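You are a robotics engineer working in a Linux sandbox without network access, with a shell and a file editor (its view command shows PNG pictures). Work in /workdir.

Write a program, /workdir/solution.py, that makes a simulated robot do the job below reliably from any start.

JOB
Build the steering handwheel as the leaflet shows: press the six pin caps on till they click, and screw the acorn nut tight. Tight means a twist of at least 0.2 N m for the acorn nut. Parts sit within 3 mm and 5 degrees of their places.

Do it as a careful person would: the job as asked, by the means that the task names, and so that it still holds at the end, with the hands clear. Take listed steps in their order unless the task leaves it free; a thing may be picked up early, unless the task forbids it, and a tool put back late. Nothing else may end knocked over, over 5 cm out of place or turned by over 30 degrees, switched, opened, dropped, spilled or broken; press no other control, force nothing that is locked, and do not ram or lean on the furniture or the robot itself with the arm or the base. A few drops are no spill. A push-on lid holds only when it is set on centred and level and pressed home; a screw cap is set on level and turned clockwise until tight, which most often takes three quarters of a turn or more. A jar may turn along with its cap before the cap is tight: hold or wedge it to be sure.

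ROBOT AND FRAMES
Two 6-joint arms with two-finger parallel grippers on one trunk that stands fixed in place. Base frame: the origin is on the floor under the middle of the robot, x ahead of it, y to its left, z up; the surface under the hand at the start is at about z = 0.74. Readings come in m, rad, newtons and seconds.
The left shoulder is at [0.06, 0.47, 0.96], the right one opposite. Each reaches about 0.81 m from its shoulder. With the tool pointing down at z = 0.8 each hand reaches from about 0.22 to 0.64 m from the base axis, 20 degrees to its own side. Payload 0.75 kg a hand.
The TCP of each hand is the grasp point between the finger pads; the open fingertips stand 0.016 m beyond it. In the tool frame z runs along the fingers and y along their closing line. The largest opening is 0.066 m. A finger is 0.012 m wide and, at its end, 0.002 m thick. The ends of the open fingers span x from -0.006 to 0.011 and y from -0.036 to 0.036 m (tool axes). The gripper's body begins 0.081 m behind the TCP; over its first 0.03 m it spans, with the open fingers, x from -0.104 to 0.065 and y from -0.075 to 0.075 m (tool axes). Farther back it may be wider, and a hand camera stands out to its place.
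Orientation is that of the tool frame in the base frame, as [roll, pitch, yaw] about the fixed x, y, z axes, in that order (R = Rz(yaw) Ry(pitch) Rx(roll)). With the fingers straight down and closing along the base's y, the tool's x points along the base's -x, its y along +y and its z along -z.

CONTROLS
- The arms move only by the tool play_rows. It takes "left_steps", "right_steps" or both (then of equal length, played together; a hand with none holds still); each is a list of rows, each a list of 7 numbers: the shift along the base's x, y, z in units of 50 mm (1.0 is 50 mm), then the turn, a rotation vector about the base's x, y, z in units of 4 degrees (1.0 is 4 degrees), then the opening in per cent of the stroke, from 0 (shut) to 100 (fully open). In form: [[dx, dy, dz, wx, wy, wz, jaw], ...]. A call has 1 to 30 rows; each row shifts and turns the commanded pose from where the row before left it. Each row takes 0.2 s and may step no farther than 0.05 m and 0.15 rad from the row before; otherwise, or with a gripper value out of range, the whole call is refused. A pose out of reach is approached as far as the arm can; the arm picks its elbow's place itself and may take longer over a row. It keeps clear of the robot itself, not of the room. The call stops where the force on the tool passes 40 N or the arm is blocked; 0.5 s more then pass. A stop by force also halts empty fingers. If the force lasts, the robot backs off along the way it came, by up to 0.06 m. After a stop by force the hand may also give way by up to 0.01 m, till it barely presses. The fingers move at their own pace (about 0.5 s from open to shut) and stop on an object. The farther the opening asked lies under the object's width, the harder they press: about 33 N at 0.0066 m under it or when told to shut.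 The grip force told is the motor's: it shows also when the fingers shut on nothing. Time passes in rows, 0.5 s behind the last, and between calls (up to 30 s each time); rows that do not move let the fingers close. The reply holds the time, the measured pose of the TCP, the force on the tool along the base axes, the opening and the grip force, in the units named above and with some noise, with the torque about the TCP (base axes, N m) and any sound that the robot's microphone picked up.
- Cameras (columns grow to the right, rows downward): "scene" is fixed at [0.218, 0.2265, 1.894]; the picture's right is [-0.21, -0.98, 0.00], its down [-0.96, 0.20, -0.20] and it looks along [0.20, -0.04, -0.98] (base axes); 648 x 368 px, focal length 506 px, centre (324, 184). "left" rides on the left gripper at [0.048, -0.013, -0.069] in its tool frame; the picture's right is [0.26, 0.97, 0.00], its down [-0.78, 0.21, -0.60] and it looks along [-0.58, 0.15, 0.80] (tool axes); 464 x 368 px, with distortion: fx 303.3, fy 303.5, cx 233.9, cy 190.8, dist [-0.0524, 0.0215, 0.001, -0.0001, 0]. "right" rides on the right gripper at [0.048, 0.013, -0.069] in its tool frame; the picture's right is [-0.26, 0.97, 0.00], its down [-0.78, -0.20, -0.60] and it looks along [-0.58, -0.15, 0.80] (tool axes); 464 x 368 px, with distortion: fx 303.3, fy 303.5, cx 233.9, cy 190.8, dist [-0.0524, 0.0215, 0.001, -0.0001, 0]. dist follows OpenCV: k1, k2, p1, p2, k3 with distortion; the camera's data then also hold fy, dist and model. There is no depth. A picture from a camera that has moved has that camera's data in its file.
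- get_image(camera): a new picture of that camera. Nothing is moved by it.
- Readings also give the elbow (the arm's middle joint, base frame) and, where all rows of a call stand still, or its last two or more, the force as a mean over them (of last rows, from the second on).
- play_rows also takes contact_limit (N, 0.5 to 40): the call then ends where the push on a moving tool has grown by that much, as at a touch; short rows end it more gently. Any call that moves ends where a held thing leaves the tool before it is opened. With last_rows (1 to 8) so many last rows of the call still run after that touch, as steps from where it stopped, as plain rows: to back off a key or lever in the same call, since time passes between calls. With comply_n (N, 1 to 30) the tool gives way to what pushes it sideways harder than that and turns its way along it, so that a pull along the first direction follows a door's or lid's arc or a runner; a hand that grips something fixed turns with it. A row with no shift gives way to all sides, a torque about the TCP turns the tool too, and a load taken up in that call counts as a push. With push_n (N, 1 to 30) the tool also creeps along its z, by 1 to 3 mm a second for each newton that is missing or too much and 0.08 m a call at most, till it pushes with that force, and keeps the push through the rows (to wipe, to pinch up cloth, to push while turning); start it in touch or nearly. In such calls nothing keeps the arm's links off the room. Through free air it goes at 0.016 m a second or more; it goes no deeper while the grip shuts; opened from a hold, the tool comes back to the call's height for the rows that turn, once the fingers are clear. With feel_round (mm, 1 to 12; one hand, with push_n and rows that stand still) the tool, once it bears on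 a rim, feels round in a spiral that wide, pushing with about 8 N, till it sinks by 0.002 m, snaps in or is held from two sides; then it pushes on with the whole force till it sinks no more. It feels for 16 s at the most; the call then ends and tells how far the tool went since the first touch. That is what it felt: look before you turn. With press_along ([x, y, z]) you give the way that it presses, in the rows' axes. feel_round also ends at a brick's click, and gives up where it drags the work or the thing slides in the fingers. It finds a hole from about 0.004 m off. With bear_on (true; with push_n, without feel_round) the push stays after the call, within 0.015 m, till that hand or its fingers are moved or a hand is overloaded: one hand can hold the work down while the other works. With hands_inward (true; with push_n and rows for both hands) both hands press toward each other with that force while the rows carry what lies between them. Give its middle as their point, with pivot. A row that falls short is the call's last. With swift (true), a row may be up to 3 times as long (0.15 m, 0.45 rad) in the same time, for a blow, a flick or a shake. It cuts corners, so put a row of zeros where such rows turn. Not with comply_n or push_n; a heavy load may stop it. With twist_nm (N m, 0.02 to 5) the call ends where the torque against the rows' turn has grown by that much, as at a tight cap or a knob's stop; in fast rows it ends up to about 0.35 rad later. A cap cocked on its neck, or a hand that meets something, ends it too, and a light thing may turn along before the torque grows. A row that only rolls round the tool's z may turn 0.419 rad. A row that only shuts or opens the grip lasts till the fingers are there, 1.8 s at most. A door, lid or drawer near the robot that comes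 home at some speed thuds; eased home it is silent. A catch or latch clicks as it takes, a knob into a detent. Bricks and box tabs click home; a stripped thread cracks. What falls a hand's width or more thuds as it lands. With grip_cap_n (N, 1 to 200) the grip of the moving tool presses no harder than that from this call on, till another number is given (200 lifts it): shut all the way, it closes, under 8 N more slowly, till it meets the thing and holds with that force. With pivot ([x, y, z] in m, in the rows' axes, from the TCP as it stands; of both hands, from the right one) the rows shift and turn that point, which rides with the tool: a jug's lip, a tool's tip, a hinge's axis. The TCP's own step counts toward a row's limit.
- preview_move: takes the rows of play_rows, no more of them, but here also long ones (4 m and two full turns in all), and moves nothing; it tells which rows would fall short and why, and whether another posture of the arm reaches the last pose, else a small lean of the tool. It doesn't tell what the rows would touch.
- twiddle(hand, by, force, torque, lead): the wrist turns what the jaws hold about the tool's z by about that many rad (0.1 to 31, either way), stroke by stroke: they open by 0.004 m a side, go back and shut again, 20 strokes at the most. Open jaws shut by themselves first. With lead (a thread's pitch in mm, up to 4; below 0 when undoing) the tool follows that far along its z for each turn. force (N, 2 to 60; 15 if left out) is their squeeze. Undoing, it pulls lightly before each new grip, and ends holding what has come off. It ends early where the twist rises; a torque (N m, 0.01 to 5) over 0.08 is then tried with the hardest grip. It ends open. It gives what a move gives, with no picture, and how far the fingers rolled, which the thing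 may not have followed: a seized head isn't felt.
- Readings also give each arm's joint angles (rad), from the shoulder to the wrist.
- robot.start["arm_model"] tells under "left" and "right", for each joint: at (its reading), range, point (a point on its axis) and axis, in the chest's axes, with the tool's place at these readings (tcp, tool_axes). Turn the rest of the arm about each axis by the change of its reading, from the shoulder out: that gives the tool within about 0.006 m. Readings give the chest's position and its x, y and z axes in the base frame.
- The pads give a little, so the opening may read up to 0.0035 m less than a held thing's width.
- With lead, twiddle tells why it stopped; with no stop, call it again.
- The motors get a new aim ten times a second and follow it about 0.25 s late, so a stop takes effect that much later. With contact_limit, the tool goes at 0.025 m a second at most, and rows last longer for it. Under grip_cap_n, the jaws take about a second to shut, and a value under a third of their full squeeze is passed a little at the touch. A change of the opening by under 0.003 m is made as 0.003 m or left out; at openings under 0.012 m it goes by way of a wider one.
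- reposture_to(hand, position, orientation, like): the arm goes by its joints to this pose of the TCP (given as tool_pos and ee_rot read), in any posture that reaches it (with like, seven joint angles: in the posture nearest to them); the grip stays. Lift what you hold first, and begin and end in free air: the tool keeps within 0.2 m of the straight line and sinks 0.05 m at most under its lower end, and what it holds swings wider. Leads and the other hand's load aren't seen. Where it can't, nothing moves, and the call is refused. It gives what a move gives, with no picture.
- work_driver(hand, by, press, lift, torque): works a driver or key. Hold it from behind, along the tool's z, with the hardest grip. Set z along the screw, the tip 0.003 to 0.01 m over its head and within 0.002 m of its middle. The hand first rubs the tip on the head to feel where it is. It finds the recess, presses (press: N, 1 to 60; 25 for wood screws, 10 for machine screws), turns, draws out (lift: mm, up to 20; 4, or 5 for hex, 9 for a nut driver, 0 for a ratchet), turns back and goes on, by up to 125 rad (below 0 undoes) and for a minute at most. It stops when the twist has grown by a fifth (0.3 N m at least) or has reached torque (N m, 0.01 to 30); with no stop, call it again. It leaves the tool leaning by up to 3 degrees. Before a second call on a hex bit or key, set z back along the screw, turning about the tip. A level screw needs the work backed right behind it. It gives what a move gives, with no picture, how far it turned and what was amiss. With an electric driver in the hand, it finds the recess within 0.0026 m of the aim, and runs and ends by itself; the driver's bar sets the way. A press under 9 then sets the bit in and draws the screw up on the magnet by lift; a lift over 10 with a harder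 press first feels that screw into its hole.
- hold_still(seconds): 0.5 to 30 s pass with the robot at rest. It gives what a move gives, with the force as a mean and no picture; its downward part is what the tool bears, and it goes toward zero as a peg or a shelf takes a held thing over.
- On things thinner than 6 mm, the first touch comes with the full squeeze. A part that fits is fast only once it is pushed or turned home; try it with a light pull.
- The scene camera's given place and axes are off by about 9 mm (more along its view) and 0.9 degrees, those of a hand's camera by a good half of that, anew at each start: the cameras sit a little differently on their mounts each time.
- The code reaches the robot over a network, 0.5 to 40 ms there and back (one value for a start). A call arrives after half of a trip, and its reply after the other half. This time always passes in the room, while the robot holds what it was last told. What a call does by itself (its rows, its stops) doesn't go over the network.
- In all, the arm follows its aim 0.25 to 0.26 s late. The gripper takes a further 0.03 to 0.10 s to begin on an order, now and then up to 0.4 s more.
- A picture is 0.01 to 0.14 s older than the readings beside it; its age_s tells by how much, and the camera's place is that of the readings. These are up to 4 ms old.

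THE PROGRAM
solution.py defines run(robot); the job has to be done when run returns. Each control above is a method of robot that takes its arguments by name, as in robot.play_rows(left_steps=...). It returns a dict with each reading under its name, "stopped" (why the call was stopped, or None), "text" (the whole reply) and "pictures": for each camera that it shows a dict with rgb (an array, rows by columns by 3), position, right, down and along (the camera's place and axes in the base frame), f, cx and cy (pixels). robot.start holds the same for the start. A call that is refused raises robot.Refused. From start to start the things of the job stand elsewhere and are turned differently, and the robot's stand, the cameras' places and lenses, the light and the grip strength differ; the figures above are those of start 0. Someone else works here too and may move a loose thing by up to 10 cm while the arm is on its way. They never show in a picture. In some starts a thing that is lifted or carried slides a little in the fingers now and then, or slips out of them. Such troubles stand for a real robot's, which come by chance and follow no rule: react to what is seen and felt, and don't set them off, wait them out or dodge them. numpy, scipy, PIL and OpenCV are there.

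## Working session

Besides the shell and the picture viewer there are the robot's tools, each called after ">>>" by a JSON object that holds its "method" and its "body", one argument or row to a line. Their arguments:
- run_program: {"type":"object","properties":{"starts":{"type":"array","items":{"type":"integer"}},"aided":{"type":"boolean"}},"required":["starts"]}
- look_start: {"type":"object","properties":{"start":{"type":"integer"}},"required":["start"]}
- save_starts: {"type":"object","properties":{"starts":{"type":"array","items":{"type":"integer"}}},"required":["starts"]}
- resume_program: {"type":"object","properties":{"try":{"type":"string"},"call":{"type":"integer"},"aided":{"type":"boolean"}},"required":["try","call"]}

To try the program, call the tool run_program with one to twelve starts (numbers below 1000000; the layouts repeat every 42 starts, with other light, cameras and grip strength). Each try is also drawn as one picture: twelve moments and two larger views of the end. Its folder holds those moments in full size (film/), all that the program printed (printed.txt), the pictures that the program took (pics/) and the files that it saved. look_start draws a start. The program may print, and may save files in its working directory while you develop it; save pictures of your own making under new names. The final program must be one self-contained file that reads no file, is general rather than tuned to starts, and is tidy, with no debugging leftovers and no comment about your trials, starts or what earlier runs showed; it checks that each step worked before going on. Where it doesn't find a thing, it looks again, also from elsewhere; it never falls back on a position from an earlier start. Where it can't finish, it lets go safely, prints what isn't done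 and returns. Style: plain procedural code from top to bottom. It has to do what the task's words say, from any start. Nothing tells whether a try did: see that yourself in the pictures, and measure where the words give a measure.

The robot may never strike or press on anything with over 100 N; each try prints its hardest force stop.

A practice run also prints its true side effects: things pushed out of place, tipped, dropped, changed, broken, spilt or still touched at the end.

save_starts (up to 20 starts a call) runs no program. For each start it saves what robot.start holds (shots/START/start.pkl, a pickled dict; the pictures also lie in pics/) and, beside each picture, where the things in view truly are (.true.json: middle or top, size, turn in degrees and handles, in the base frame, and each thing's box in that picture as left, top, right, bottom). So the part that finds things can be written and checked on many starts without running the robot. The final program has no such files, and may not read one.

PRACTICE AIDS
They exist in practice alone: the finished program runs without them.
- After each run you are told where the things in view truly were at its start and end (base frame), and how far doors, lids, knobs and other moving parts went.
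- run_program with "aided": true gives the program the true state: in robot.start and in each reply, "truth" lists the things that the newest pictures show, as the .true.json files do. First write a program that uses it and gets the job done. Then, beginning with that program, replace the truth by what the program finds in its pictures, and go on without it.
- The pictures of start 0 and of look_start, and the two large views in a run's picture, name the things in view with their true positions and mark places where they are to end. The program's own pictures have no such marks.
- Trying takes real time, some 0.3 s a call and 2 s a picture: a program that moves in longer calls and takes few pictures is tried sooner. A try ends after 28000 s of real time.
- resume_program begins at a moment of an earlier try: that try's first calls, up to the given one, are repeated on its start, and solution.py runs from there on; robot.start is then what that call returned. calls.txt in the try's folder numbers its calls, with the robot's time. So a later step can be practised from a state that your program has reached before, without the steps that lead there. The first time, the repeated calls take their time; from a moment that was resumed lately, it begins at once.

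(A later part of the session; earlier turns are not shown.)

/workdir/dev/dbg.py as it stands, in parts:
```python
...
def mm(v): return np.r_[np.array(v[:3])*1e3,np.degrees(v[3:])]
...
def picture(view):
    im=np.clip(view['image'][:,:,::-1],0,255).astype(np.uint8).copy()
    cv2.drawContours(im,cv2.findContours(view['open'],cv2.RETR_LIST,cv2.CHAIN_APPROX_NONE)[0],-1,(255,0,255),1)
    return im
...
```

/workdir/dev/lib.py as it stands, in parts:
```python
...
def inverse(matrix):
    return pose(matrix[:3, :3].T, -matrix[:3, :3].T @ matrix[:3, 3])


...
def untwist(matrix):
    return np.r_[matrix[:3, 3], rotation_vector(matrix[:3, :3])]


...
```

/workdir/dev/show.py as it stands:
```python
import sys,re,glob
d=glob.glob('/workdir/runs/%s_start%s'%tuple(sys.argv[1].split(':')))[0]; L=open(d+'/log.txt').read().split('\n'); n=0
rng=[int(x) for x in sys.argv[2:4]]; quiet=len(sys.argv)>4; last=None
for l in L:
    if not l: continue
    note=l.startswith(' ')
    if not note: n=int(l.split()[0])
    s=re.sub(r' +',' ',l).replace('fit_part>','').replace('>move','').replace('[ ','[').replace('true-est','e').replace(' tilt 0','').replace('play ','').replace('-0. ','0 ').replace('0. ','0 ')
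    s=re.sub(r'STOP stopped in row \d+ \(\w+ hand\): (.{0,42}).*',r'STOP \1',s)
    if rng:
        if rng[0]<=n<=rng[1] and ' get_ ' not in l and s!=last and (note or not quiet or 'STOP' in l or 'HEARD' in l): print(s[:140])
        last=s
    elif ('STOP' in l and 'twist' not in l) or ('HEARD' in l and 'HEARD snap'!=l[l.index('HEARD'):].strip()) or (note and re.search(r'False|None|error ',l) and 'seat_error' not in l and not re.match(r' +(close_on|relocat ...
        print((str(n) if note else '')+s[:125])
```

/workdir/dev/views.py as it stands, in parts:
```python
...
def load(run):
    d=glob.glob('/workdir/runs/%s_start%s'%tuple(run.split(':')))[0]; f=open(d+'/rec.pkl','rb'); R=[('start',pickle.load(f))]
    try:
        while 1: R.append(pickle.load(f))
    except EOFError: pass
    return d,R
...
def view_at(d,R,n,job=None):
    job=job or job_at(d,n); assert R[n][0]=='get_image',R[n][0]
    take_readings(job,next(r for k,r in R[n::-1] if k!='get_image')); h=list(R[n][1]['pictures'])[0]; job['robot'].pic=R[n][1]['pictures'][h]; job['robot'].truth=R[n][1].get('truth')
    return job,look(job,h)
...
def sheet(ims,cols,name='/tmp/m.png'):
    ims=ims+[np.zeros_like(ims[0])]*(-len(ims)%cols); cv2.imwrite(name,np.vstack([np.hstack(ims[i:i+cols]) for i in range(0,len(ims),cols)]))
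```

```bash
cd /workdir && python dev/show.py 040:77 690 745 q | cut -c1-200; cat dev/t60.py; cat dev/src/75_wheel.py
```

```text
 descend [-0.2 -0.5 0.5 0.3] F-1
 descend [-0.2 -0.5 0.7 0.3] F-0
 descend [0 -0.5 1.6 0.2] F12
 thread_on True
 track_wheel True #626 q0.82 n473 d[0 0.5 -0.4 0 0 -0.3] e [2 -3 1] yaw -0
 seat_error ring [0.3 -0.1 0.3 0.1 0.1 0.1] #627 q0.87 n73 d[0.3 -0.1 0.3 0.1 0.1 0.1]
 on_seat True
 fit_part ring True
 MARK 707 cap [0, 1, 2, 3, 4, 5]
 make_room True
 shift_wheel True
 fit_part cap False
 MARK 707 cap [0, 1, 2, 3, 4, 5]
 make_room True
 shift_wheel True
 relocate False
 fit_part cap False
 MARK 707 cap [0, 1, 2, 3, 4, 5]
 make_room True
 best_stroke right share 1.00 of [-6. -14. 0 0 0 10.]
 track_wheel True #628 q0.76 n194 d[-0.4 0.2 1.1 0 0 -0.1] e [2 -2 0] yaw 0
 track_wheel True #629 q0.77 n143 d[1. 0.3 0.6 0 0 -0.1] e [3 -2 -1] yaw 0
 descend [-1.9 -0.6 0.7 0 ] F2
 close_on True
 track_wheel True #630 q0.81 n252 d[4.2 3.2 0.5 0 0 0.7] e [3 -1 -1] yaw -0
 shift_wheel True
 fit_part cap False
 MARK 724 cap [0, 1, 2, 3, 4, 5]
 make_room True
 shift_wheel True
 fit_part cap False
 MARK 724 cap [0, 1, 2, 3, 4, 5]
 make_room True
 shift_wheel True
 relocate False
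 fit_part cap False
 MARK 724 cap [0, 1, 2, 3, 4, 5]
 make_room True
 shift_wheel True
 fit_part cap False
 MARK 724 cap [0, 1, 2, 3, 4, 5]
 make_room True
 shift_wheel True
 fit_part cap False
 MARK 724 cap [0, 1, 2, 3, 4, 5]
 make_room True
 shift_wheel True
 relocate False
 fit_part cap False
 MARK 724 cap [0, 1, 2, 3, 4, 5]
 make_room True
 best_stroke left share 1.00 of [4. 5. 0 0 0 15.]
 track_wheel True #631 q0.86 n191 d[-0.6 1.3 -0.6 0 0 0.4] e [2 0 -1] yaw -1
 track_wheel True #632 q0.91 n202 d[0.7 -1.3 -0.4 0 0 -0.3] e [3 -1 0] yaw -1
 descend [-0.5 -0.2 0.2 -0.3] F1
 close_on True
 track_wheel True #633 q0.86 n280 d[1. -1.5 -0.5 0 0.1 -1. ] e [3 -2 0] yaw -1
 shift_wheel True
 fit_part cap False
from dbg import *
ims=[]
for a in sys.argv[1:]:
    import glob
    d=glob.glob('/workdir/runs/%s_start%s'%tuple(a.split(':')))[0]; job=pickle.load(open(d+'/job_end.pkl','rb'))
    print(a,'edges',np.round(job['edges'],3),'stations',np.round(job['stations'],3).tolist(),'frame',job['frame']['pose'][:2,3].round(3))
    for t in loose(job):
        if blocking(job,t) or remote(job,t) or t['fallen']: print('  ',t['kind'],t['pose'][:2,3].round(3),'block',blocking(job,t),'remote',remote(job,t),t['fallen'],[len(free_spots(job,h,t)) for h in HANDS])
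    ims.append(draw(job,500))
cv2.imwrite('/tmp/m.png',np.vstack(ims))


# ---------------------------------------------------------------- making room and turning the wheel

HANDLES = PIN_CIRCLE + SPOKE_END
HANDY = 0.555
SPOTS = grid((0.2, -0.85), (0.75, 0.85), 0.01)
# How much trouble it is to find a part another spot, and the gap that it needs round it.
BULK = {"spoke": 0.25, "plate": 0.15, "nut": 0.06, "cap": 0.06, "ring": 0.0}
ELBOW_ROOM = {"spoke": 0.012, "plate": 0.008, "nut": 0.016, "cap": 0.016}


def discs_of(things):
    return np.vstack([np.zeros((0, 3))] + [footprint(thing) for thing in things])


def fitters(job, kind):
    """The hands that may fit a kind of part."""
    return HANDS if kind == "cap" else (job["ring hand"],) if kind == "ring" else (job["main hand"],)


def fitting_reach(job, kind, points):
    return np.min([distance_from(job, hand, points) for hand in fitters(job, kind)], axis=0)


def choose_stations(job):
    """Picks two spots where the wheel can turn: one beside the spokes, and one for when they are gone.

    At the second, one hand reaches the hub and the other the rim.
    """
    job["main hand"] = nearer_hand(job, discs_of(loose(job, "spoke")).mean(0))
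    job["ring hand"] = nearer_hand(job, job["rest"][0])
    x, y = np.moveaxis(SPOTS, -1, 0)
    main, second = (distance_from(job, hand, SPOTS) for hand in (job["main hand"], other(job["main hand"])))
    behind = np.sqrt(np.maximum((HANDLES + 0.012) ** 2 - (ACROSS - y[0, :, None]) ** 2, 0))
    last = np.where(behind > 0, job["back"] - behind, np.inf).min(1)
    faults = np.maximum([max(0.35, job["edges"][0] + 0.1) - x, x - last, main - 0.65,
                         np.abs(y - job["frame"]["pose"][1, 3]) - 0.22,
                         HANDLES + 0.02 - distance_to(job["rest"], SPOTS)], 0).sum(0)
    blockers = sum(BULK[thing["kind"]] * (distance_to(footprint(thing), SPOTS) < HANDLES + 0.016)
                   for thing in loose(job))
    early = 100 * faults + 2 * main + 10 * np.maximum(main - 0.62, 0) + blockers
    late = 100 * (faults + np.maximum(main - HANDY + 0.015, 0)) + 2 * main + 10 * np.maximum(second - 0.62, 0)
    job["stations"] = [SPOTS[np.unravel_index(cost.argmin(), cost.shape)] for cost in (early, late)]


def wheel_room(job, count=1):
    """Discs over all that the wheel sweeps on its way to so many of its stations, and turning there."""
    stations = job["stations"][:count]
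    radius = HANDLES if len(wheel_parts(job)) > 1 else RIM_OUT
    way = np.c_[np.linspace(job["frame"]["pose"][:2, 3], stations[0], 5), np.full(5, radius)]
    return np.vstack([way, np.c_[np.linspace(stations[0], stations[-1], 3), np.full(3, HANDLES)]]) + [0, 0, 0.016]


def blocking(job, thing):
    return thing["kind"] != "ring" and (thing["perched"] or apart(wheel_room(job), footprint(thing)) < 0)


def remote(job, thing):
    """Whether a part is too far for the hands that may fit it.

    It can wait while another of its kind is handy, unless the finished wheel would bar the flat reach for it.
    """
    kind = thing["kind"]
    own, *twins = (fitting_reach(job, kind, twin["pose"][:3, 3]) for twin in [thing] + loose(job, kind))
    return (kind != "ring" and min(twins) > HANDY + 0.01) or (kind == "cap" and own > 0.67)


def free_spots(job, hand, thing):
    """Costed poses for a part that are out of the wheel's way and handy, or else nearer the hand that fits it."""
    kind, (near, right, left), (x, y) = thing["kind"], job["edges"], np.moveaxis(SPOTS, -1, 0)
    margin = np.min([x - near, y - right, left - y, np.interp(y, ACROSS, job["back"]) - 0.01 - x], axis=0)
    taken = np.vstack([discs_of(without(everything(job), thing)), job["rest"]])
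    maps = np.float32(np.dstack([np.minimum(margin + 0.006, distance_to(taken, SPOTS))]
                                + [distance_to(wheel_room(job, count), SPOTS) for count in (1, 2)]))
    reach, own = fitting_reach(job, kind, SPOTS), distance_from(job, hand, SPOTS)
    present_reach = fitting_reach(job, kind, thing["pose"][:3, 3])
    relay = (reach < present_reach - 0.04) & (present_reach > HANDY)
    moved, goals = np.linalg.norm(SPOTS - thing["pose"][:2, 3], axis=2), []
    for yaw in np.arange(0, 360, 30) * DEG + (0 if kind == "spoke" else yaw_of(thing["pose"])):
        gaps = [sample(maps, (SPOTS + disc[:2] - SPOTS[0, 0])[..., ::-1] / 0.01) - disc[2]
                for disc in footprint({**thing, "pose": level(yaw=yaw)})]
        clear, aside, later = np.min(gaps, axis=0).transpose(2, 0, 1)
        final = (aside > 0.007) & (reach < HANDY - 0.005)
        cost = (1.5 * ~final + 0.5 * (later < 0.007) * (kind != "spoke") + 4 * np.maximum(reach - 0.5, 0) + 0.3 * moved
                + 15 * np.maximum(ELBOW_ROOM[kind] + 0.012 - clear, 0) + 3 * np.maximum(own - 0.53, 0)
                + 3 * np.maximum(0.22 - own, 0))
        if thing["fallen"]:
            cost += 20 * np.maximum(0.08 - clear, 0) + 5 * np.abs(own - 0.4)
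        usable = (clear > ELBOW_ROOM[kind]) & (own < 0.7) & (final | relay | bool(thing["fallen"]))
        goals += [{"cost": cost[cell], "pose": level(*SPOTS[cell], TABLE, yaw)}
                  for cell in peaks(np.where(usable, 10 - cost, 0), SPOTS, 0, 0.035)]
    return goals


def relocate(job, thing):
    """Moves a part to a better spot. Returns False if there is no way to try it."""
    way = min((best_transfer(job, hand, thing, free_spots(job, hand, thing)) for hand in HANDS),
              key=lambda way: way["cost"])
    if way["cost"] < np.inf and pick(job, way):
        put_down(job, way["hand"], way["pose"])
    return way["cost"] < np.inf


def best_stroke(job, change):
    """The hand and grip on the rim that get the wheel farthest toward a change of pose, and how far."""
    start, best = job["frame"]["pose"], (-np.inf, None, None, 0)
    for hand, (cost, _, grip) in itertools.product(HANDS, grips("frame")):
        share, roll = 0.0, None
        for further in np.linspace(0, 1, 13):
            tool = displaced(start, further * change) @ grip
            if stretch(job[hand], tool) > HANDY + 0.012 or not allowed(job, hand, tool):
                break
            before, roll = roll, joint_angles(job[hand], tool)[5]
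            if before is not None and abs(roll - before) > 2:
                break
            share = further
        if share > 0 and 1.5 * share - cost > best[0]:
            score = 1.5 * share - cost - awkwardness(job, hand, start @ grip, GRIP_WIDTH["frame"] + PLAY, loose(job))
            best = max(best, (score, hand, grip, share), key=lambda stroke: stroke[0])
    return best[1:]


def drag_wheel(job, hand, change):
    """Slides and turns the wheel by its rim. The hand leads by as much as the arm and the grip give way."""
    arm, start = job[hand], job["frame"]["pose"]
    grip, length = inverse(start) @ tool_pose(arm), np.linalg.norm(change * [1, 1, 0, 0, 0, PIN_CIRCLE])
    count, goals = int(length / 0.01) + 2, []
    for number in range(1, count + 1):
        wheel = displaced(start, change * number / count)
        inward = wheel[:2, 3] - (wheel @ grip)[:2, 3]
        turn = PIN_CIRCLE * change[5] + (inward[0] * change[1] - inward[1] * change[0]) / PIN_CIRCLE
        lead = np.r_[0.01 * change[:2], 0, 0, 0, 8 * DEG * turn] / length * min(1, number / 2)
        goals.append(displaced(wheel @ grip, lead))
    move(job, hand, *goals, free=False)
    move(job, hand, tool_pose(arm), free=False)
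    job["frame"]["pose"] = displaced(start, change)


def shift_wheel(job, yaw, leeway):
    """Slides the wheel to its station and turns it to a yaw, stroke by stroke. Returns whether it got there."""
    frame = job["frame"]
    for ease in np.linspace(1, 3, 8):
        change = gap(level(*job["stations"][0], 0, yaw), frame["pose"]) * [1, 1, 0, 0, 0, 1]
        if np.hypot(*change[:2]) < ease * leeway and abs(change[5]) < ease * 8 * DEG:
            return True
        hand, grip, share = best_stroke(job, change)
        if not hand:
            return False
        if close_on(job, hand, frame, grip):
            drag_wheel(job, hand, share * change)
        let_go(job, hand)
        set_jaw(job, hand, STROKE)
        if not track_wheel(job, look(job, hand), 0.008, 4 * DEG):
            find_wheel(job)
            if any(blocking(job, thing) for thing in loose(job)):
                return False
    return False


def make_room(job):
    """Finds missing parts, and moves those that are fallen, far off or in the way. Returns whether all is clear."""
    for _ in range(30):
        if missing(job) and not search(job, job["last seen"]):
            job["setbacks"] += 3
            return False
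        strays = [thing for thing in loose(job) if thing["fallen"] or blocking(job, thing) or remote(job, thing)]
        strays.sort(key=lambda thing: (not thing["perched"], not blocking(job, thing), thing["kind"] in SMALL))
        if not any(relocate(job, thing) for thing in strays):
            phantoms = [thing for thing in strays if blocking(job, thing) and not confirm(job, thing)]
            if not phantoms:
                break
            job["things"], job["last seen"] = without(job["things"], *phantoms), phantoms[0]["pose"][:2, 3]
    return not any(blocking(job, thing) for thing in loose(job))
```

```bash
cd /workdir && python dev/show.py 040:73 | tail -40 | cut -c1-160; grep -n MARK runs/040_start73/log.txt | tail -10; cat dev/src/52_room.py
```

```text
478 thread_on False
493 fit_part spoke False
624 thread_on False
637 fit_part spoke False
802 track_held False #474 q0.00 n0 d[0 0 0 0 0 0.] e [-11 -2 1] yaw -0 tilt 1
802 thread_on False
817 fit_part cap False
833 track_held False #485 q0.00 n0 d[0 0 0 0 0 0.] e [-10 -2 1] yaw -0
833 thread_on False
850 fit_part cap False
882 track_held False #549 q0.00 n0 d[0 0 0 0 0 0.] e [-10 -2 1] yaw -0 tilt 1
882 thread_on False
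901 fit_part cap False
916 track_held False #625 q0.00 n0 d[0 0 0 0 0 0.] e [-10 -2 1] yaw 0 tilt 1
916 thread_on False
933 fit_part cap False
949 track_held False #637 q0.00 n0 d[0 0 0 0 0 0.] e [-10 -2 0] yaw -0
949 thread_on False
966 fit_part cap False
1000 track_held False #700 q0.00 n0 d[0 0 0 0 0 0.] e [-10 -2 1] yaw -0
1000 thread_on False
1017 fit_part cap False
1032 track_held False #760 q0.00 n0 d[0 0 0 0 0 0.] e [-10 -2 1] yaw -0
1032 thread_on False
1051 fit_part cap False
1066 track_held False #836 q0.00 n0 d[0 0 0 0 0 0.] e [-9 -2 1] yaw 0 tilt 1
1066 thread_on False
1085 fit_part cap False
1101 track_held False #912 q0.00 n0 d[0 0 0 0 0 0.] e [-10 -1 0] yaw -0
1101 thread_on False
1118 fit_part cap False
952:     MARK 670 ring [0]
1121:     MARK 788 cap [0, 1, 2, 3, 4, 5]
1164:     MARK 817 cap [0, 1, 2, 3, 4, 5]
1211:     MARK 850 cap [0, 1, 2, 3, 4, 5]
1282:     MARK 901 cap [0, 1, 2, 3, 4, 5]
1328:     MARK 933 cap [0, 1, 2, 3, 4, 5]
1375:     MARK 966 cap [0, 1, 2, 3, 4, 5]
1446:     MARK 1017 cap [0, 1, 2, 3, 4, 5]
1494:     MARK 1051 cap [0, 1, 2, 3, 4, 5]
1542:     MARK 1085 cap [0, 1, 2, 3, 4, 5]


# ---------------------------------------------------------------- room for the gripper

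# Points of the gripper's body, of its mount, camera and wrist, in the tool frame.
GRIPPER = np.array([(x, y, -81) for x in (-30, 0, 32, 65) for y in range(-75, 76, 25)]
                   + [(x, y, z) for x, z in ((-55, -81), (-80, -81), (-104, -81), (-135, -120), (35, -60), (62, -60),
                                             (-40, -200), (40, -200)) for y in (-30, 0, 30)]) / 1000
# Points of a finger's blade, y counted from its pad.
BLADE = np.array([(3.6 + side * (5.5 + 0.33 * back), thick * (1.5 + 0.43 * back), 15 - back)
                  for back in (0, 5, 10, 17, 25, 35, 45, 55) for side in np.linspace(-1, 1, 5)
                  for thick in (0, 1)]) / 1000
MARGIN = np.array([(0, 0, -1), (1, 0, -1), (-1, 0, -1), (0, 1, -1), (0, -1, -1)])
ACROSS = np.arange(-0.9, 0.9, 0.01)


def intrusion(job, points):
    """How far points reach into the room where the leaflets' stands may be."""
    heights = points[:, 2] - TABLE
    depths = points[:, 0] - np.interp(points[:, 1], ACROSS, job["back"]) - STAND_SLOPE * heights
    return np.max(depths[heights < STAND_HEIGHT], initial=0.0)


def gripper_points(tool, opening):
    return placed(tool, np.vstack(both_fingers(BLADE, opening))), placed(tool, GRIPPER)


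def near_deck(points, margin=0.0):
    return ((points[:, 0] < DECK_FRONT + margin) & (points[:, 2] < DECK_TOP + margin)).any()


def allowed(job, hand, tool):
    """Whether the arm reaches a pose in the open, clear of the robot and the stands."""
    points = np.vstack(gripper_points(tool, STROKE))
    return (min(tool[0, 3], wrist_of(tool)[0]) > DECK_FRONT + 0.03 and reaches(job[hand], tool)
            and not near_deck(points) and intrusion(job, points) == 0)


def awkwardness(job, hand, tool, opening, things):
    """A cost for a pose near these things: infinite if out of reach, high if it may touch something."""
    arm = job[hand]
    if min(tool[0, 3], wrist_of(tool)[0]) < DECK_FRONT or not reaches(arm, tool):
        return np.inf
    fingers, body = gripper_points(tool, opening)
    points = np.vstack([fingers, body])
    things = [thing for thing in things if distance_to(footprint(thing), tool[:2, 3]) < 0.17]
    if (near_deck(points) or body[:, 2].min() < TABLE + 0.012
            or within(things, body[:, None] + 0.007 * MARGIN, False).any()):
        return np.inf
    touches = [within(things, fingers[:, None] + margin * MARGIN).any() for margin in (0.001, 0.003, 0.006)]
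    return (np.dot(touches, (3.0, 0.5, 0.1)) + 25 * intrusion(job, points) + 0.4 * near_deck(points, 0.007)
            + 20 * max(0.0, stretch(arm, tool) - 0.56) + 0.03 * abs(joint_angles(arm, tool)[5]) + 0.15 * whim(job))


def whim(job, count=None):
    """Chance costs that grow with each setback, so that what has failed is tried in another way."""
    return min(job["setbacks"] + job["misses"], 5) * job["chance"].random(count)


def distance_from(job, hand, points):
    return np.linalg.norm(np.asarray(points)[..., :2] - job[hand]["shoulder"][:2], axis=-1)


def nearer_hand(job, point):
    return min(HANDS, key=lambda hand: distance_from(job, hand, point))


def viewpoint(target, distance, yaw, lean=0.0, roll=0.0):
    """The tool pose from which the camera shows a point between the open fingertips."""
    axes = pointing(np.zeros(3), yaw, lean)[:3, :3] @ rotation([roll, 0, 0])
    return pose(axes, np.array(target) - axes @ ([0.048, 0, -0.069] + distance * np.array([-0.5, 0, 0.866])))


def look_at(job, hand, spot, distance, side=0):
    """Looks at a spot of the table as steeply as the arm can, from about a side. None if it cannot."""
    arm = job[hand]
    outward = bearing(spot[:2] - arm["shoulder"][:2])
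    options = [(lean + 0.2 * abs(turn - side) + 1500 * extra, lean, turn, extra) for lean in range(-10, 36, 10)
               for turn in range(-135, 136, 45) for extra in (0, 0.04, 0.08, 0.14)]
    for _, lean, turn, extra in sorted(options):
        tool = viewpoint(np.r_[spot[:2], TABLE + 0.01], distance + extra, outward + turn * DEG, lean * DEG)
        if tip_of(tool)[2] > TABLE + 0.075 and allowed(job, hand, tool):
            arm["jaw"] = 0 if arm["held"] else STROKE
            park(job, other(hand))
            travel(job, hand, tool, 0.085)
            return look(job, hand)
    return None
```

```bash
cd /workdir && python dev/show.py 040:73 785 835 q | cut -c1-160; cat dev/t52.py; cat dev/src/40_vision.py
```

```text
 track_wheel True #470 q0.79 n377 d[-0.5 0.1 0.3 0 -0.1 0.1] e [-11 -2 -1] yaw -0
 seat_error ring [-0.1 0 0.2 0.8 0 -0.1] #471 q0.87 n79 d[-0.1 0 0.2 0.8 0 -0.1]
 on_seat True
 fit_part ring True
 MARK 788 cap [0, 1, 2, 3, 4, 5]
 make_room True
 shift_wheel True
 track cap True #472 q0.89 n71 d[-0.4 -1.1 0 0 0 0 ] e [-8 -2 0] yaw 0
 track cap True #473 q0.93 n74 d[0.1 0.2 0.8 0 0 0 ] e [-8 -2 0] yaw -0
 descend [-1.7 0.2 0.7 -0.1] F1
 close_on True
 pick cap left True cost 0.5 lean 0
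 track_held False #474 q0.00 n0 d[0 0 0 0 0 0.] e [-11 -2 1] yaw -0 tilt 1
 thread_on False
 descend [0.1 0 0.5 0 ] F9
 track cap True #475 q0.88 n70 d[0 0.5 0.5 0 0 0 ] e [-8 -2 0] yaw -0
 find_wheel True
 fit_part cap False
 MARK 817 cap [0, 1, 2, 3, 4, 5]
 make_room True
 shift_wheel True
 track cap True #483 q0.93 n74 d[-0.2 -0.5 0.2 0 0 0 ] e [-8 -1 0] yaw 0
 track cap True #484 q0.97 n78 d[0 0.5 1.4 0 0 0 ] e [-8 -2 0] yaw -0
 descend [-0.7 0.2 -0.1 0.3] F1
 close_on True
 pick cap left True cost 0.5 lean 0
 track_held False #485 q0.00 n0 d[0 0 0 0 0 0.] e [-10 -2 1] yaw -0
 thread_on False
from views import *
def big(run,k,box=None):
    d=glob.glob('/workdir/runs/%s_start%s'%tuple(run.split(':')))[0]; im=cv2.imread(d+'/fits/%03d.png'%k)
    g=(im==(0,255,0)).all(2); m=(im==(255,0,255)).all(2); out=cv2.resize(im,None,fx=1.5,fy=1.5,interpolation=cv2.INTER_CUBIC)
    for mask,c in((g,(0,255,0)),(m,(255,0,255))):
        for y,x in zip(*np.nonzero(mask)): cv2.circle(out,(int(x*1.5+.5),int(y*1.5+.5)),1,c,-1)
    return out
if __name__=='__main__':
    sheet([big(a.rsplit(':',1)[0],int(a.rsplit(':',1)[1])) for a in sys.argv[1:]],2)


# ---------------------------------------------------------------- fitting outlines to pictures

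# Turns red, green and blue into brightness and two strengthened colour differences.
VIVID = np.array([[0.3, 1.5, 0], [0.4, -1.5, 1.5], [0.3, 0, -1.5]], np.float32)


def camera_pose(picture):
    return pose(nearest_rotation([picture["right"], picture["down"], picture["along"]]), picture["position"])


def project(view, points):
    """The pixels of points given in the camera's frame."""
    lens = view["lens"]
    return points[..., :2] / np.maximum(points[..., 2:], 0.003) * lens[[0, 1], [0, 1]] + lens[:2, 2]


def look(job, hand):
    """Takes a picture with a hand's camera and returns it as a view."""
    arm, picture = job[hand], job["robot"].get_image(camera=hand)["pictures"][hand]
    lens = np.array([[picture["f"], 0, picture["cx"]], [0, picture.get("fy", picture["f"]), picture["cy"]], [0, 0, 1]])
    rgb = cv2.undistort(picture["rgb"], lens, np.array(picture.get("dist", np.zeros(5)), float))
    # Both readings are a little noisy; their mean tells where the robot takes the camera to sit.
    arm["pictures"] += 1
    given = inverse(forward(arm, arm["angles"])[0]) @ camera_pose(picture)
    arm["given_mount"] = displaced(arm["given_mount"], gap(given, arm["given_mount"]) / arm["pictures"])
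    angles = joint_angles(arm, camera_pose(picture) @ inverse(arm["given_mount"]), arm["angles"])
    view = {"hand": hand, "lens": lens, "angles": (angles + arm["angles"]) / 2, "width": arm["width"],
            "image": cv2.GaussianBlur(rgb.astype(np.float32), (0, 0), 0.7)}
    return located(job, view)


def located(job, view):
    """Gives a view its camera's pose and the mask of what the fingers leave open."""
    arm = job[view["hand"]]
    view["tool"] = forward(arm, view["angles"] + arm["bias"])[0]
    view["pose"] = view["tool"] @ arm["mount"]
    hidden = np.zeros(view["image"].shape[:2], np.uint8)
    for corners in both_fingers(FINGER_BLADE, view["width"]) + both_fingers(FINGER_ROOT, view["width"]):
        pixels = project(view, placed(inverse(arm["mount"]), corners))
        cv2.fillConvexPoly(hidden, cv2.convexHull(np.round(pixels).astype(np.int32)), 1)
    hidden[[0, -1]], hidden[:, [0, -1]] = 1, 1
    view["open"] = 1 - cv2.dilate(hidden, np.ones((7, 7)))
    return view


def sample(image, pixels, mode=cv2.INTER_LINEAR):
    """The image at a two-dimensional array of pixels; zero outside it."""
    pixels = np.clip(pixels, -10, 2000).astype(np.float32)
    return cv2.remap(image, pixels[..., 0], pixels[..., 1], mode)


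def in_sight(view, points, things):
    """Which points of the room the view shows, not hidden by the fingers or these things."""
    seen = placed(inverse(view["pose"]), points)
    shown = (seen[:, 2] > 0.02) & (sample(view["open"], project(view, seen)[None], cv2.INTER_NEAREST)[0] > 0)
    rays = view["pose"][:3, 3] - points[shown]
    steps = np.r_[np.arange(0.001, 0.012, 0.001), np.arange(0.012, 0.11, 0.0025)]
    trail = points[shown, None] + steps[:, None] * (rays / np.linalg.norm(rays, axis=1)[:, None])[:, None]
    shown[shown] = ~within(things, trail).any(1)
    return shown


def visible_edges(view, group, others=()):
    """The edges that the view shows of a group of things, in the frame of its first."""
    eye = view["pose"][:3, 3]
    edges = np.vstack([placed_edges(body_pose(thing), outline(thing["kind"], placed(inverse(body_pose(thing)), eye)))
                       for thing in group])
    edges = edges[in_sight(view, edges[:, :3], list(group) + list(others))]
    return placed_edges(inverse(group[0]["pose"]), edges)


def edge_pixels(view, seen, edges):
    """The pixels of edge points and the normals there, for a pose in the camera's frame."""
    pixels = project(view, placed(seen, edges[:, :3]))
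    along = project(view, placed(seen, edges[:, :3] + 1e-4 * edges[:, 3:6])) - pixels
    return pixels, np.c_[-along[:, 1], along[:, 0]] / (np.linalg.norm(along, axis=1)[:, None] + 1e-12)


def find_edges(view, pixels, normals, shades, reach):
    """How far along each normal the likeliest edge lies, and its contrast."""
    offsets = np.arange(-reach - 1, reach + 1.01, 0.5)
    across = pixels[:, None] + offsets[:, None] * normals[:, None]
    sideways = 1.5 * np.c_[-normals[:, 1], normals[:, 0]][:, None]
    profile = sum(sample(view["image"], across + k * sideways) for k in (-1, 0, 1)) / 3
    change = profile[:, 2:] - profile[:, :-2]
    contrast = np.linalg.norm(change, axis=2)
    crests = (contrast[:, 1:-1] >= contrast[:, :-2]) & (contrast[:, 1:-1] > contrast[:, 2:])
    crests &= change[:, 1:-1, 1] * shades[:, None] >= 0
    crests &= sample(view["open"], across[:, 2:-2], cv2.INTER_NEAREST) > 0
    score = crests * np.sqrt(contrast[:, 1:-1]) * np.exp(-(offsets[2:-2] / reach) ** 2)
    rows, best = np.arange(len(pixels)), score.argmax(1) + 1
    before, peak, after = (contrast[rows, best + k] for k in (-1, 0, 1))
    offset = offsets[best + 1] + 0.25 * (before - after) / np.minimum(before - 2 * peak + after, -1e-6)
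    return offset, np.where(score.max(1) > 0, peak, 0)


def refine(view, seen, edges, spread, step, ranges):
    """Moves edges onto the picture's, from a step off the expected pose and held to it by spread.

    Returns the step, what the picture tells of it, and how far each point misses, with 1 for a near miss.
    """
    for reach in ranges:
        pixels, normals = edge_pixels(view, seen @ twist(step), edges)
        offset, contrast = find_edges(view, pixels, normals, edges[:, 6], reach)
        wanted = (pixels * normals).sum(1) + offset
        for _ in range(3):
            current = seen @ twist(step)
            points = placed(current, edges[:, :3])
            error = (project(view, points) * normals).sum(1) - wanted
            pull = normals * view["lens"][0, 0] / points[:, 2:]
            pull = np.c_[pull, -(pull * points[:, :2]).sum(1) / points[:, 2]] @ current[:3, :3]
            jacobian = np.c_[pull, np.cross(edges[:, :3], pull)]
            weight = np.clip(contrast / 15 - 0.2, 0, 1) / (1 + (error / (0.25 * reach)) ** 2) ** 2
            weight /= (0.35 * reach) ** 2
            information = jacobian.T @ (jacobian * weight[:, None])
            step = step - np.linalg.solve(information + np.diag(spread ** -2),
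                                          jacobian.T @ (weight * error) + step / spread ** 2)
    return step, information, np.where(contrast > 4, np.abs(error) / np.maximum(0.8, 0.12 / points[:, 2]), np.inf)


def outcome(expected, edges, step=np.zeros(6), information=np.zeros((6, 6)), misses=np.inf):
    """A fitted pose, with the number and share of matched points. Stripes are too often dull to count."""
    matched = np.broadcast_to(misses < 1.5, len(edges))[edges[:, 6] == 0]
    return {"pose": expected @ twist(step), "information": information,
            "matched": int(matched.sum()), "share": matched.sum() / max(len(matched), 1)}


def edge_directions(view, blur):
    """The way that the picture's edges run, as doubled angles, about as long for faint as for strong ones."""
    if blur not in view:
        soft = cv2.GaussianBlur(view["image"], (0, 0), blur) @ VIVID
        right, down = (cv2.Sobel(soft, cv2.CV_32F, *order) for order in ((1, 0), (0, 1)))
        doubled = np.dstack([(right ** 2 - down ** 2).sum(2), 2 * (right * down).sum(2)])
        strength = np.linalg.norm(doubled, axis=2, keepdims=True)
        view[blur] = doubled / (strength + 30) ** 0.85 * view["open"][..., None]
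    return view[blur]


def likely_steps(view, seen, edges, spread, count):
    """A few unlike steps off the expected pose that lay the edges along edges of the picture."""
    edges, chance = edges[::len(edges) // 120 + 1], np.random.default_rng(0)
    steps = np.zeros((1, 6))
    for scale, blur in ((1.1, 2.0), (0.25, 1.0)):
        steps = np.vstack([steps, np.resize(steps, (1200, 6)) + chance.normal(size=(1200, 6)) * spread * scale])
        turns = Rotation.from_rotvec(steps[:, 3:]).as_matrix().transpose(0, 2, 1)
        pixels, ahead = (project(view, placed(seen, points @ turns + steps[:, None, :3]))
                         for points in (edges[:, :3], edges[:, :3] + 1e-4 * edges[:, 3:6]))
        doubled = heading(2 * bearing((ahead - pixels).T)).T
        score = -(sample(edge_directions(view, blur), pixels) * doubled).sum(2).mean(1)
        best = []
        for _ in range(count):
            best.append(score.argmax())
            score[np.linalg.norm(pixels - pixels[best[-1]], axis=2).mean(1) < 3] = -np.inf
        steps = steps[best]
    return list(steps)


def fit_edges(view, expected, edges, spread):
    """Fits edges, given in the frame of an expected pose, which may be off by spread along its axes."""
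    if len(edges) < 12:
        return outcome(expected, edges)
    seen, spread = inverse(view["pose"]) @ expected, np.maximum(spread, 1e-6)
    starts = [np.zeros(6)] + likely_steps(view, seen, edges, spread, 4)
    schedules = [(5, 4, 3, 2, 2)] + [(12, 10, 8, 6, 5, 4, 3, 2, 2)] * int(spread.max() > 0.02)
    results = [refine(view, seen, edges, spread, step, ranges) for step in starts for ranges in schedules]
    return outcome(expected, edges, *max(results, key=lambda r: np.sum(r[2] < 1) - np.sum((r[0] / spread) ** 2) / 2))


def fit(view, group, spread, others=()):
    """Fits a rigid group of things, then again with the edges that show at the pose found."""
    expected, spread = group[0]["pose"], np.maximum(spread, 1e-6)
    rough = fit_edges(view, expected, visible_edges(view, group, others), spread)
    shift, step = rough["pose"] @ inverse(expected), untwist(inverse(expected) @ rough["pose"])
    edges = visible_edges(view, [{**thing, "pose": shift @ thing["pose"]} for thing in group], others)
    if min(len(edges), rough["matched"]) < 12:
        return outcome(expected, edges, step)
    return outcome(expected, edges, *refine(view, inverse(view["pose"]) @ expected, edges, spread, step, (4, 3, 2, 2)))
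```

```bash
cd /workdir/dev && python - <<'E'
from views import *
ims=[]
for run,n in (('040:73',802),('040:71',None),('040:74',None)):
    d,R=load(run)
    if n is None:
        L=open(d+'/log.txt').read().split('\n'); k=[int(l.split()[0]) for l in L if 'get_ l thread_on' in l]; n=k[-1]
    job,v=view_at(d,R,n); im=picture(v); ims.append(im)
    print(run,n,[ (h,mm(untwist(inverse(job[h]['given_mount'])@job[h]['mount'])), np.degrees(job[h]['bias'])) for h in HANDS],v['width'])
sheet(ims,3)
E
cat src/55_calibration.py
```

```text
040:73 802 [('left', array([-7.93,  6.09, 10.23, -0.49,  0.1 , -0.07]), array([ 0.18, -0.22,  0.27, -1.26, -2.63,  2.38])), ('right', array([ 3.44, -1.39, -0.19, -0.11, -0.45,  0.24]), array([-1.  , -0.17,  0.07,  3.15, -2.86,  3.14]))] 0.0144
040:71 898 [('left', array([-1.04,  2.57,  1.04,  0.16,  0.03, -0.41]), array([-0.15,  0.19, -0.57,  2.91, -1.23, -0.82])), ('right', array([-0.66,  1.08, -0.81, -0.09, -0.3 ,  0.09]), array([ 0.84,  0.24,  0.25, -4.84,  0.68, -2.68]))] 0.0146
040:74 824 [('left', array([ 4.94, -1.19, -5.05, -0.26,  0.54, -0.26]), array([ 0.34, -0.18,  0.34,  0.4 , -0.13, -1.45])), ('right', array([-3.34,  8.27,  5.02, -0.05,  0.06, -0.09]), array([-0.29,  0.06,  0.1 , -0.59,  2.33, -2.18]))] 0.0144


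# ---------------------------------------------------------------- calibration

BIAS_SPREAD = np.array([1.5, 1.0, 1.2, 4.0, 2.5, 2.5]) * DEG
MOUNT_SPREAD = np.array([0.005] * 3 + [0.5 * DEG] * 3)
MODEL_NOISE = np.array([0.0004] * 3 + [0.1 * DEG] * 3)
PLANAR = [0, 1, 5]


def whitener(information, noise):
    """Scales the errors of a fitted pose, which also has this noise of its own, to unit size."""
    covariance = np.linalg.inv(information / 4 + np.eye(6)) + np.diag(noise ** 2)
    return np.linalg.inv(np.linalg.cholesky(covariance))


def note_sighting(job, view, found, target):
    """Keeps a fitted pose of the fingers, or of the frame at the place with this number."""
    noise = MODEL_NOISE * (1, 1, 1, 3, 3, 3) if target == "fingers" else MODEL_NOISE
    job["sightings"].append({"hand": view["hand"], "angles": view["angles"], "target": target,
                             "seen": inverse(view["pose"]) @ found["pose"],
                             "scale": whitener(found["information"], noise)})


def sighting_error(job, sighting):
    """How far a sighting is from the calibration, and how that changes with its unknowns."""
    arm, first = job[sighting["hand"]], 12 * HANDS.index(sighting["hand"])
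    tool, jacobian = forward(arm, sighting["angles"] + arm["bias"])
    camera = tool @ arm["mount"]
    found, slopes = camera @ sighting["seen"], np.zeros((6, 24 + 3 * len(job["places"])))
    motions = [(first + 6, camera, np.kron(np.eye(2), camera[:3, :3]))]
    if sighting["target"] == "fingers":
        target = tool
    else:
        target = job["places"][sighting["target"]]
        slopes[PLANAR, 24 + 3 * sighting["target"] + np.arange(3)] = -1
        motions.append((first, tool, jacobian))
    for column, origin, motion in motions:
        shift = motion[:3] + np.cross(motion[3:].T, found[:3, 3] - origin[:3, 3]).T
        slopes[:, column:column + 6] = np.vstack([target[:3, :3].T @ shift, target[:3, :3].T @ motion[3:]])
    return sighting["scale"] @ untwist(inverse(target) @ found), sighting["scale"] @ slopes


def calibrate(job):
    """Fits the joints' bias, the cameras' mounts and the frame's places to all sightings."""
    places = job["places"]
    spread = np.r_[BIAS_SPREAD, MOUNT_SPREAD, BIAS_SPREAD, MOUNT_SPREAD, np.ones(3 * len(places))]
    for tolerance in (1e3, 1e3, 30, 8, 4, 4):
        known = [np.r_[job[hand]["bias"], untwist(inverse(job[hand]["given_mount"]) @ job[hand]["mount"])]
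                 for hand in HANDS]
        matrix, vector = np.diag(spread ** -2), np.r_[known[0], known[1], np.zeros(3 * len(places))] / spread ** 2
        for sighting in job["sightings"]:
            error, slopes = sighting_error(job, sighting)
            weight = 1 / (1 + error @ error / tolerance ** 2)
            matrix, vector = matrix + weight * slopes.T @ slopes, vector + weight * slopes.T @ error
        step = -np.linalg.solve(matrix, vector)
        for hand, own in zip(HANDS, step[:24].reshape(2, 12)):
            job[hand]["bias"] = job[hand]["bias"] + own[:6]
            job[hand]["mount"] = job[hand]["mount"] @ twist(own[6:])
        for number, (x, y, yaw) in enumerate(step[24:].reshape(-1, 3)):
            places[number] = places[number] @ level(x, y, 0, yaw)


def sight_fingers(job, view):
    """Fits the fingers' outline, which tells where the camera sits on the hand."""
    bare = {**view, "open": np.pad(np.ones_like(view["open"][4:-4, 4:-4]), 4)}
    edges = np.vstack(both_fingers(FINGER_EDGES, view["width"]))
    found = fit_edges(bare, view["tool"], edges, np.array([0.005] * 3 + [1.2 * DEG] * 3))
    if found["share"] > 0.66:
        note_sighting(job, view, found, "fingers")
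        calibrate(job)
    return found["share"] > 0.66


def sight_frame(job, view, place):
    """Fits the frame, where it is expected or else where its colours show it, and calibrates."""
    places, wide = job["places"], (0.005, 0.005, 0.008, 2.5 * DEG, 2.5 * DEG, 2.5 * DEG)
    for guess in places[-1:] + [spot_frame(view)]:
        if guess is None:
            continue
        if places:
            guess = guess @ level(yaw=SIXTH * round(wrapped(yaw_of(places[-1]) - yaw_of(guess)) / SIXTH))
        found = fit(view, [{"kind": "frame", "pose": guess}], wide)
        if found["share"] > 0.74 and found["matched"] > 250:
            if len(places) == place:
                places.append(level(*found["pose"][:2, 3], TABLE, yaw_of(found["pose"])))
            note_sighting(job, view, found, place)
            calibrate(job)
            return True
    return False


def varied_viewpoints(job, hand, count):
    """Views of the frame in postures as unlike each other as the arm can reach."""
    arm, chance = job[hand], np.random.default_rng(len(job["sightings"]))
    middle, options = job["places"][-1][:3, 3] + [0, 0, 0.02], []
    for _ in range(600):
        tool = viewpoint(middle + np.r_[chance.normal(size=2) * 0.02, 0], chance.uniform(0.17, 0.32),
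                         chance.uniform(-np.pi, np.pi), chance.uniform(-18, 28) * DEG, chance.uniform(-15, 15) * DEG)
        if tip_of(tool)[2] > TABLE + 0.085 and allowed(job, hand, tool):
            options.append((tool, joint_angles(arm, tool)))
    taken, chosen = [s["angles"] for s in job["sightings"] if s["hand"] == hand], []
    while options and len(chosen) < count:
        unlike = [min(np.linalg.norm((angles - old) * [2, 2, 2, 3, 2, 0.6]) for old in taken) for _, angles in options]
        chosen.append(options.pop(int(np.argmax(unlike))))
        taken.append(chosen[-1][1])
    return [tool for tool, _ in sorted(chosen, key=lambda option: option[1][5])]


def study_frame(job, hand, place, count):
    """Finds the frame and looks at it from several sides. Returns how many views showed it."""
    spots = [(0.52, 0.0), (0.48, -0.15), (0.48, 0.15), (0.42, -0.3), (0.42, 0.3), (0.4, 0.0)]
    for spot in [old[:2, 3] for old in job["places"][-1:]] + spots:
        if look_from_afar(job, hand, np.array(spot), place):
            shown = 1
            for tool in varied_viewpoints(job, hand, count):
                travel(job, hand, tool, 0.09)
                shown += sight_frame(job, look(job, hand), place)
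            return shown
    return 0


def look_from_afar(job, hand, spot, place):
    """Looks for the frame at a spot, and first for the fingers if they have not been seen yet."""
    view = look_at(job, hand, spot, 0.34)
    if view and not any(s["hand"] == hand for s in job["sightings"]):
        seen = sight_fingers(job, view)
        for opening in (0.04, 0.053, STROKE):
            set_jaw(job, hand, opening)
            view = look(job, hand)
            seen = sight_fingers(job, view) or seen
        if not seen:
            return False
    return bool(view) and sight_frame(job, located(job, view), place)


def calibrate_arms(job, count):
    """Calibrates both arms by views of the bare frame, anew if it was moved meanwhile."""
    for _ in range(3):
        place = len(job["places"])
        shown = [study_frame(job, hand, place, count) for hand in HANDS[::-1]]
        errors = [np.linalg.norm(sighting_error(job, s)[0]) for s in job["sightings"] if s["target"] == place]
        if min(shown) >= 3 and sum(error > 12 for error in errors) < 2:
            job["frame"]["pose"] = job["places"][-1]
            return True
        job["sightings"] = [s for s in job["sightings"] if s["target"] != place]
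        calibrate(job)
    return False
```

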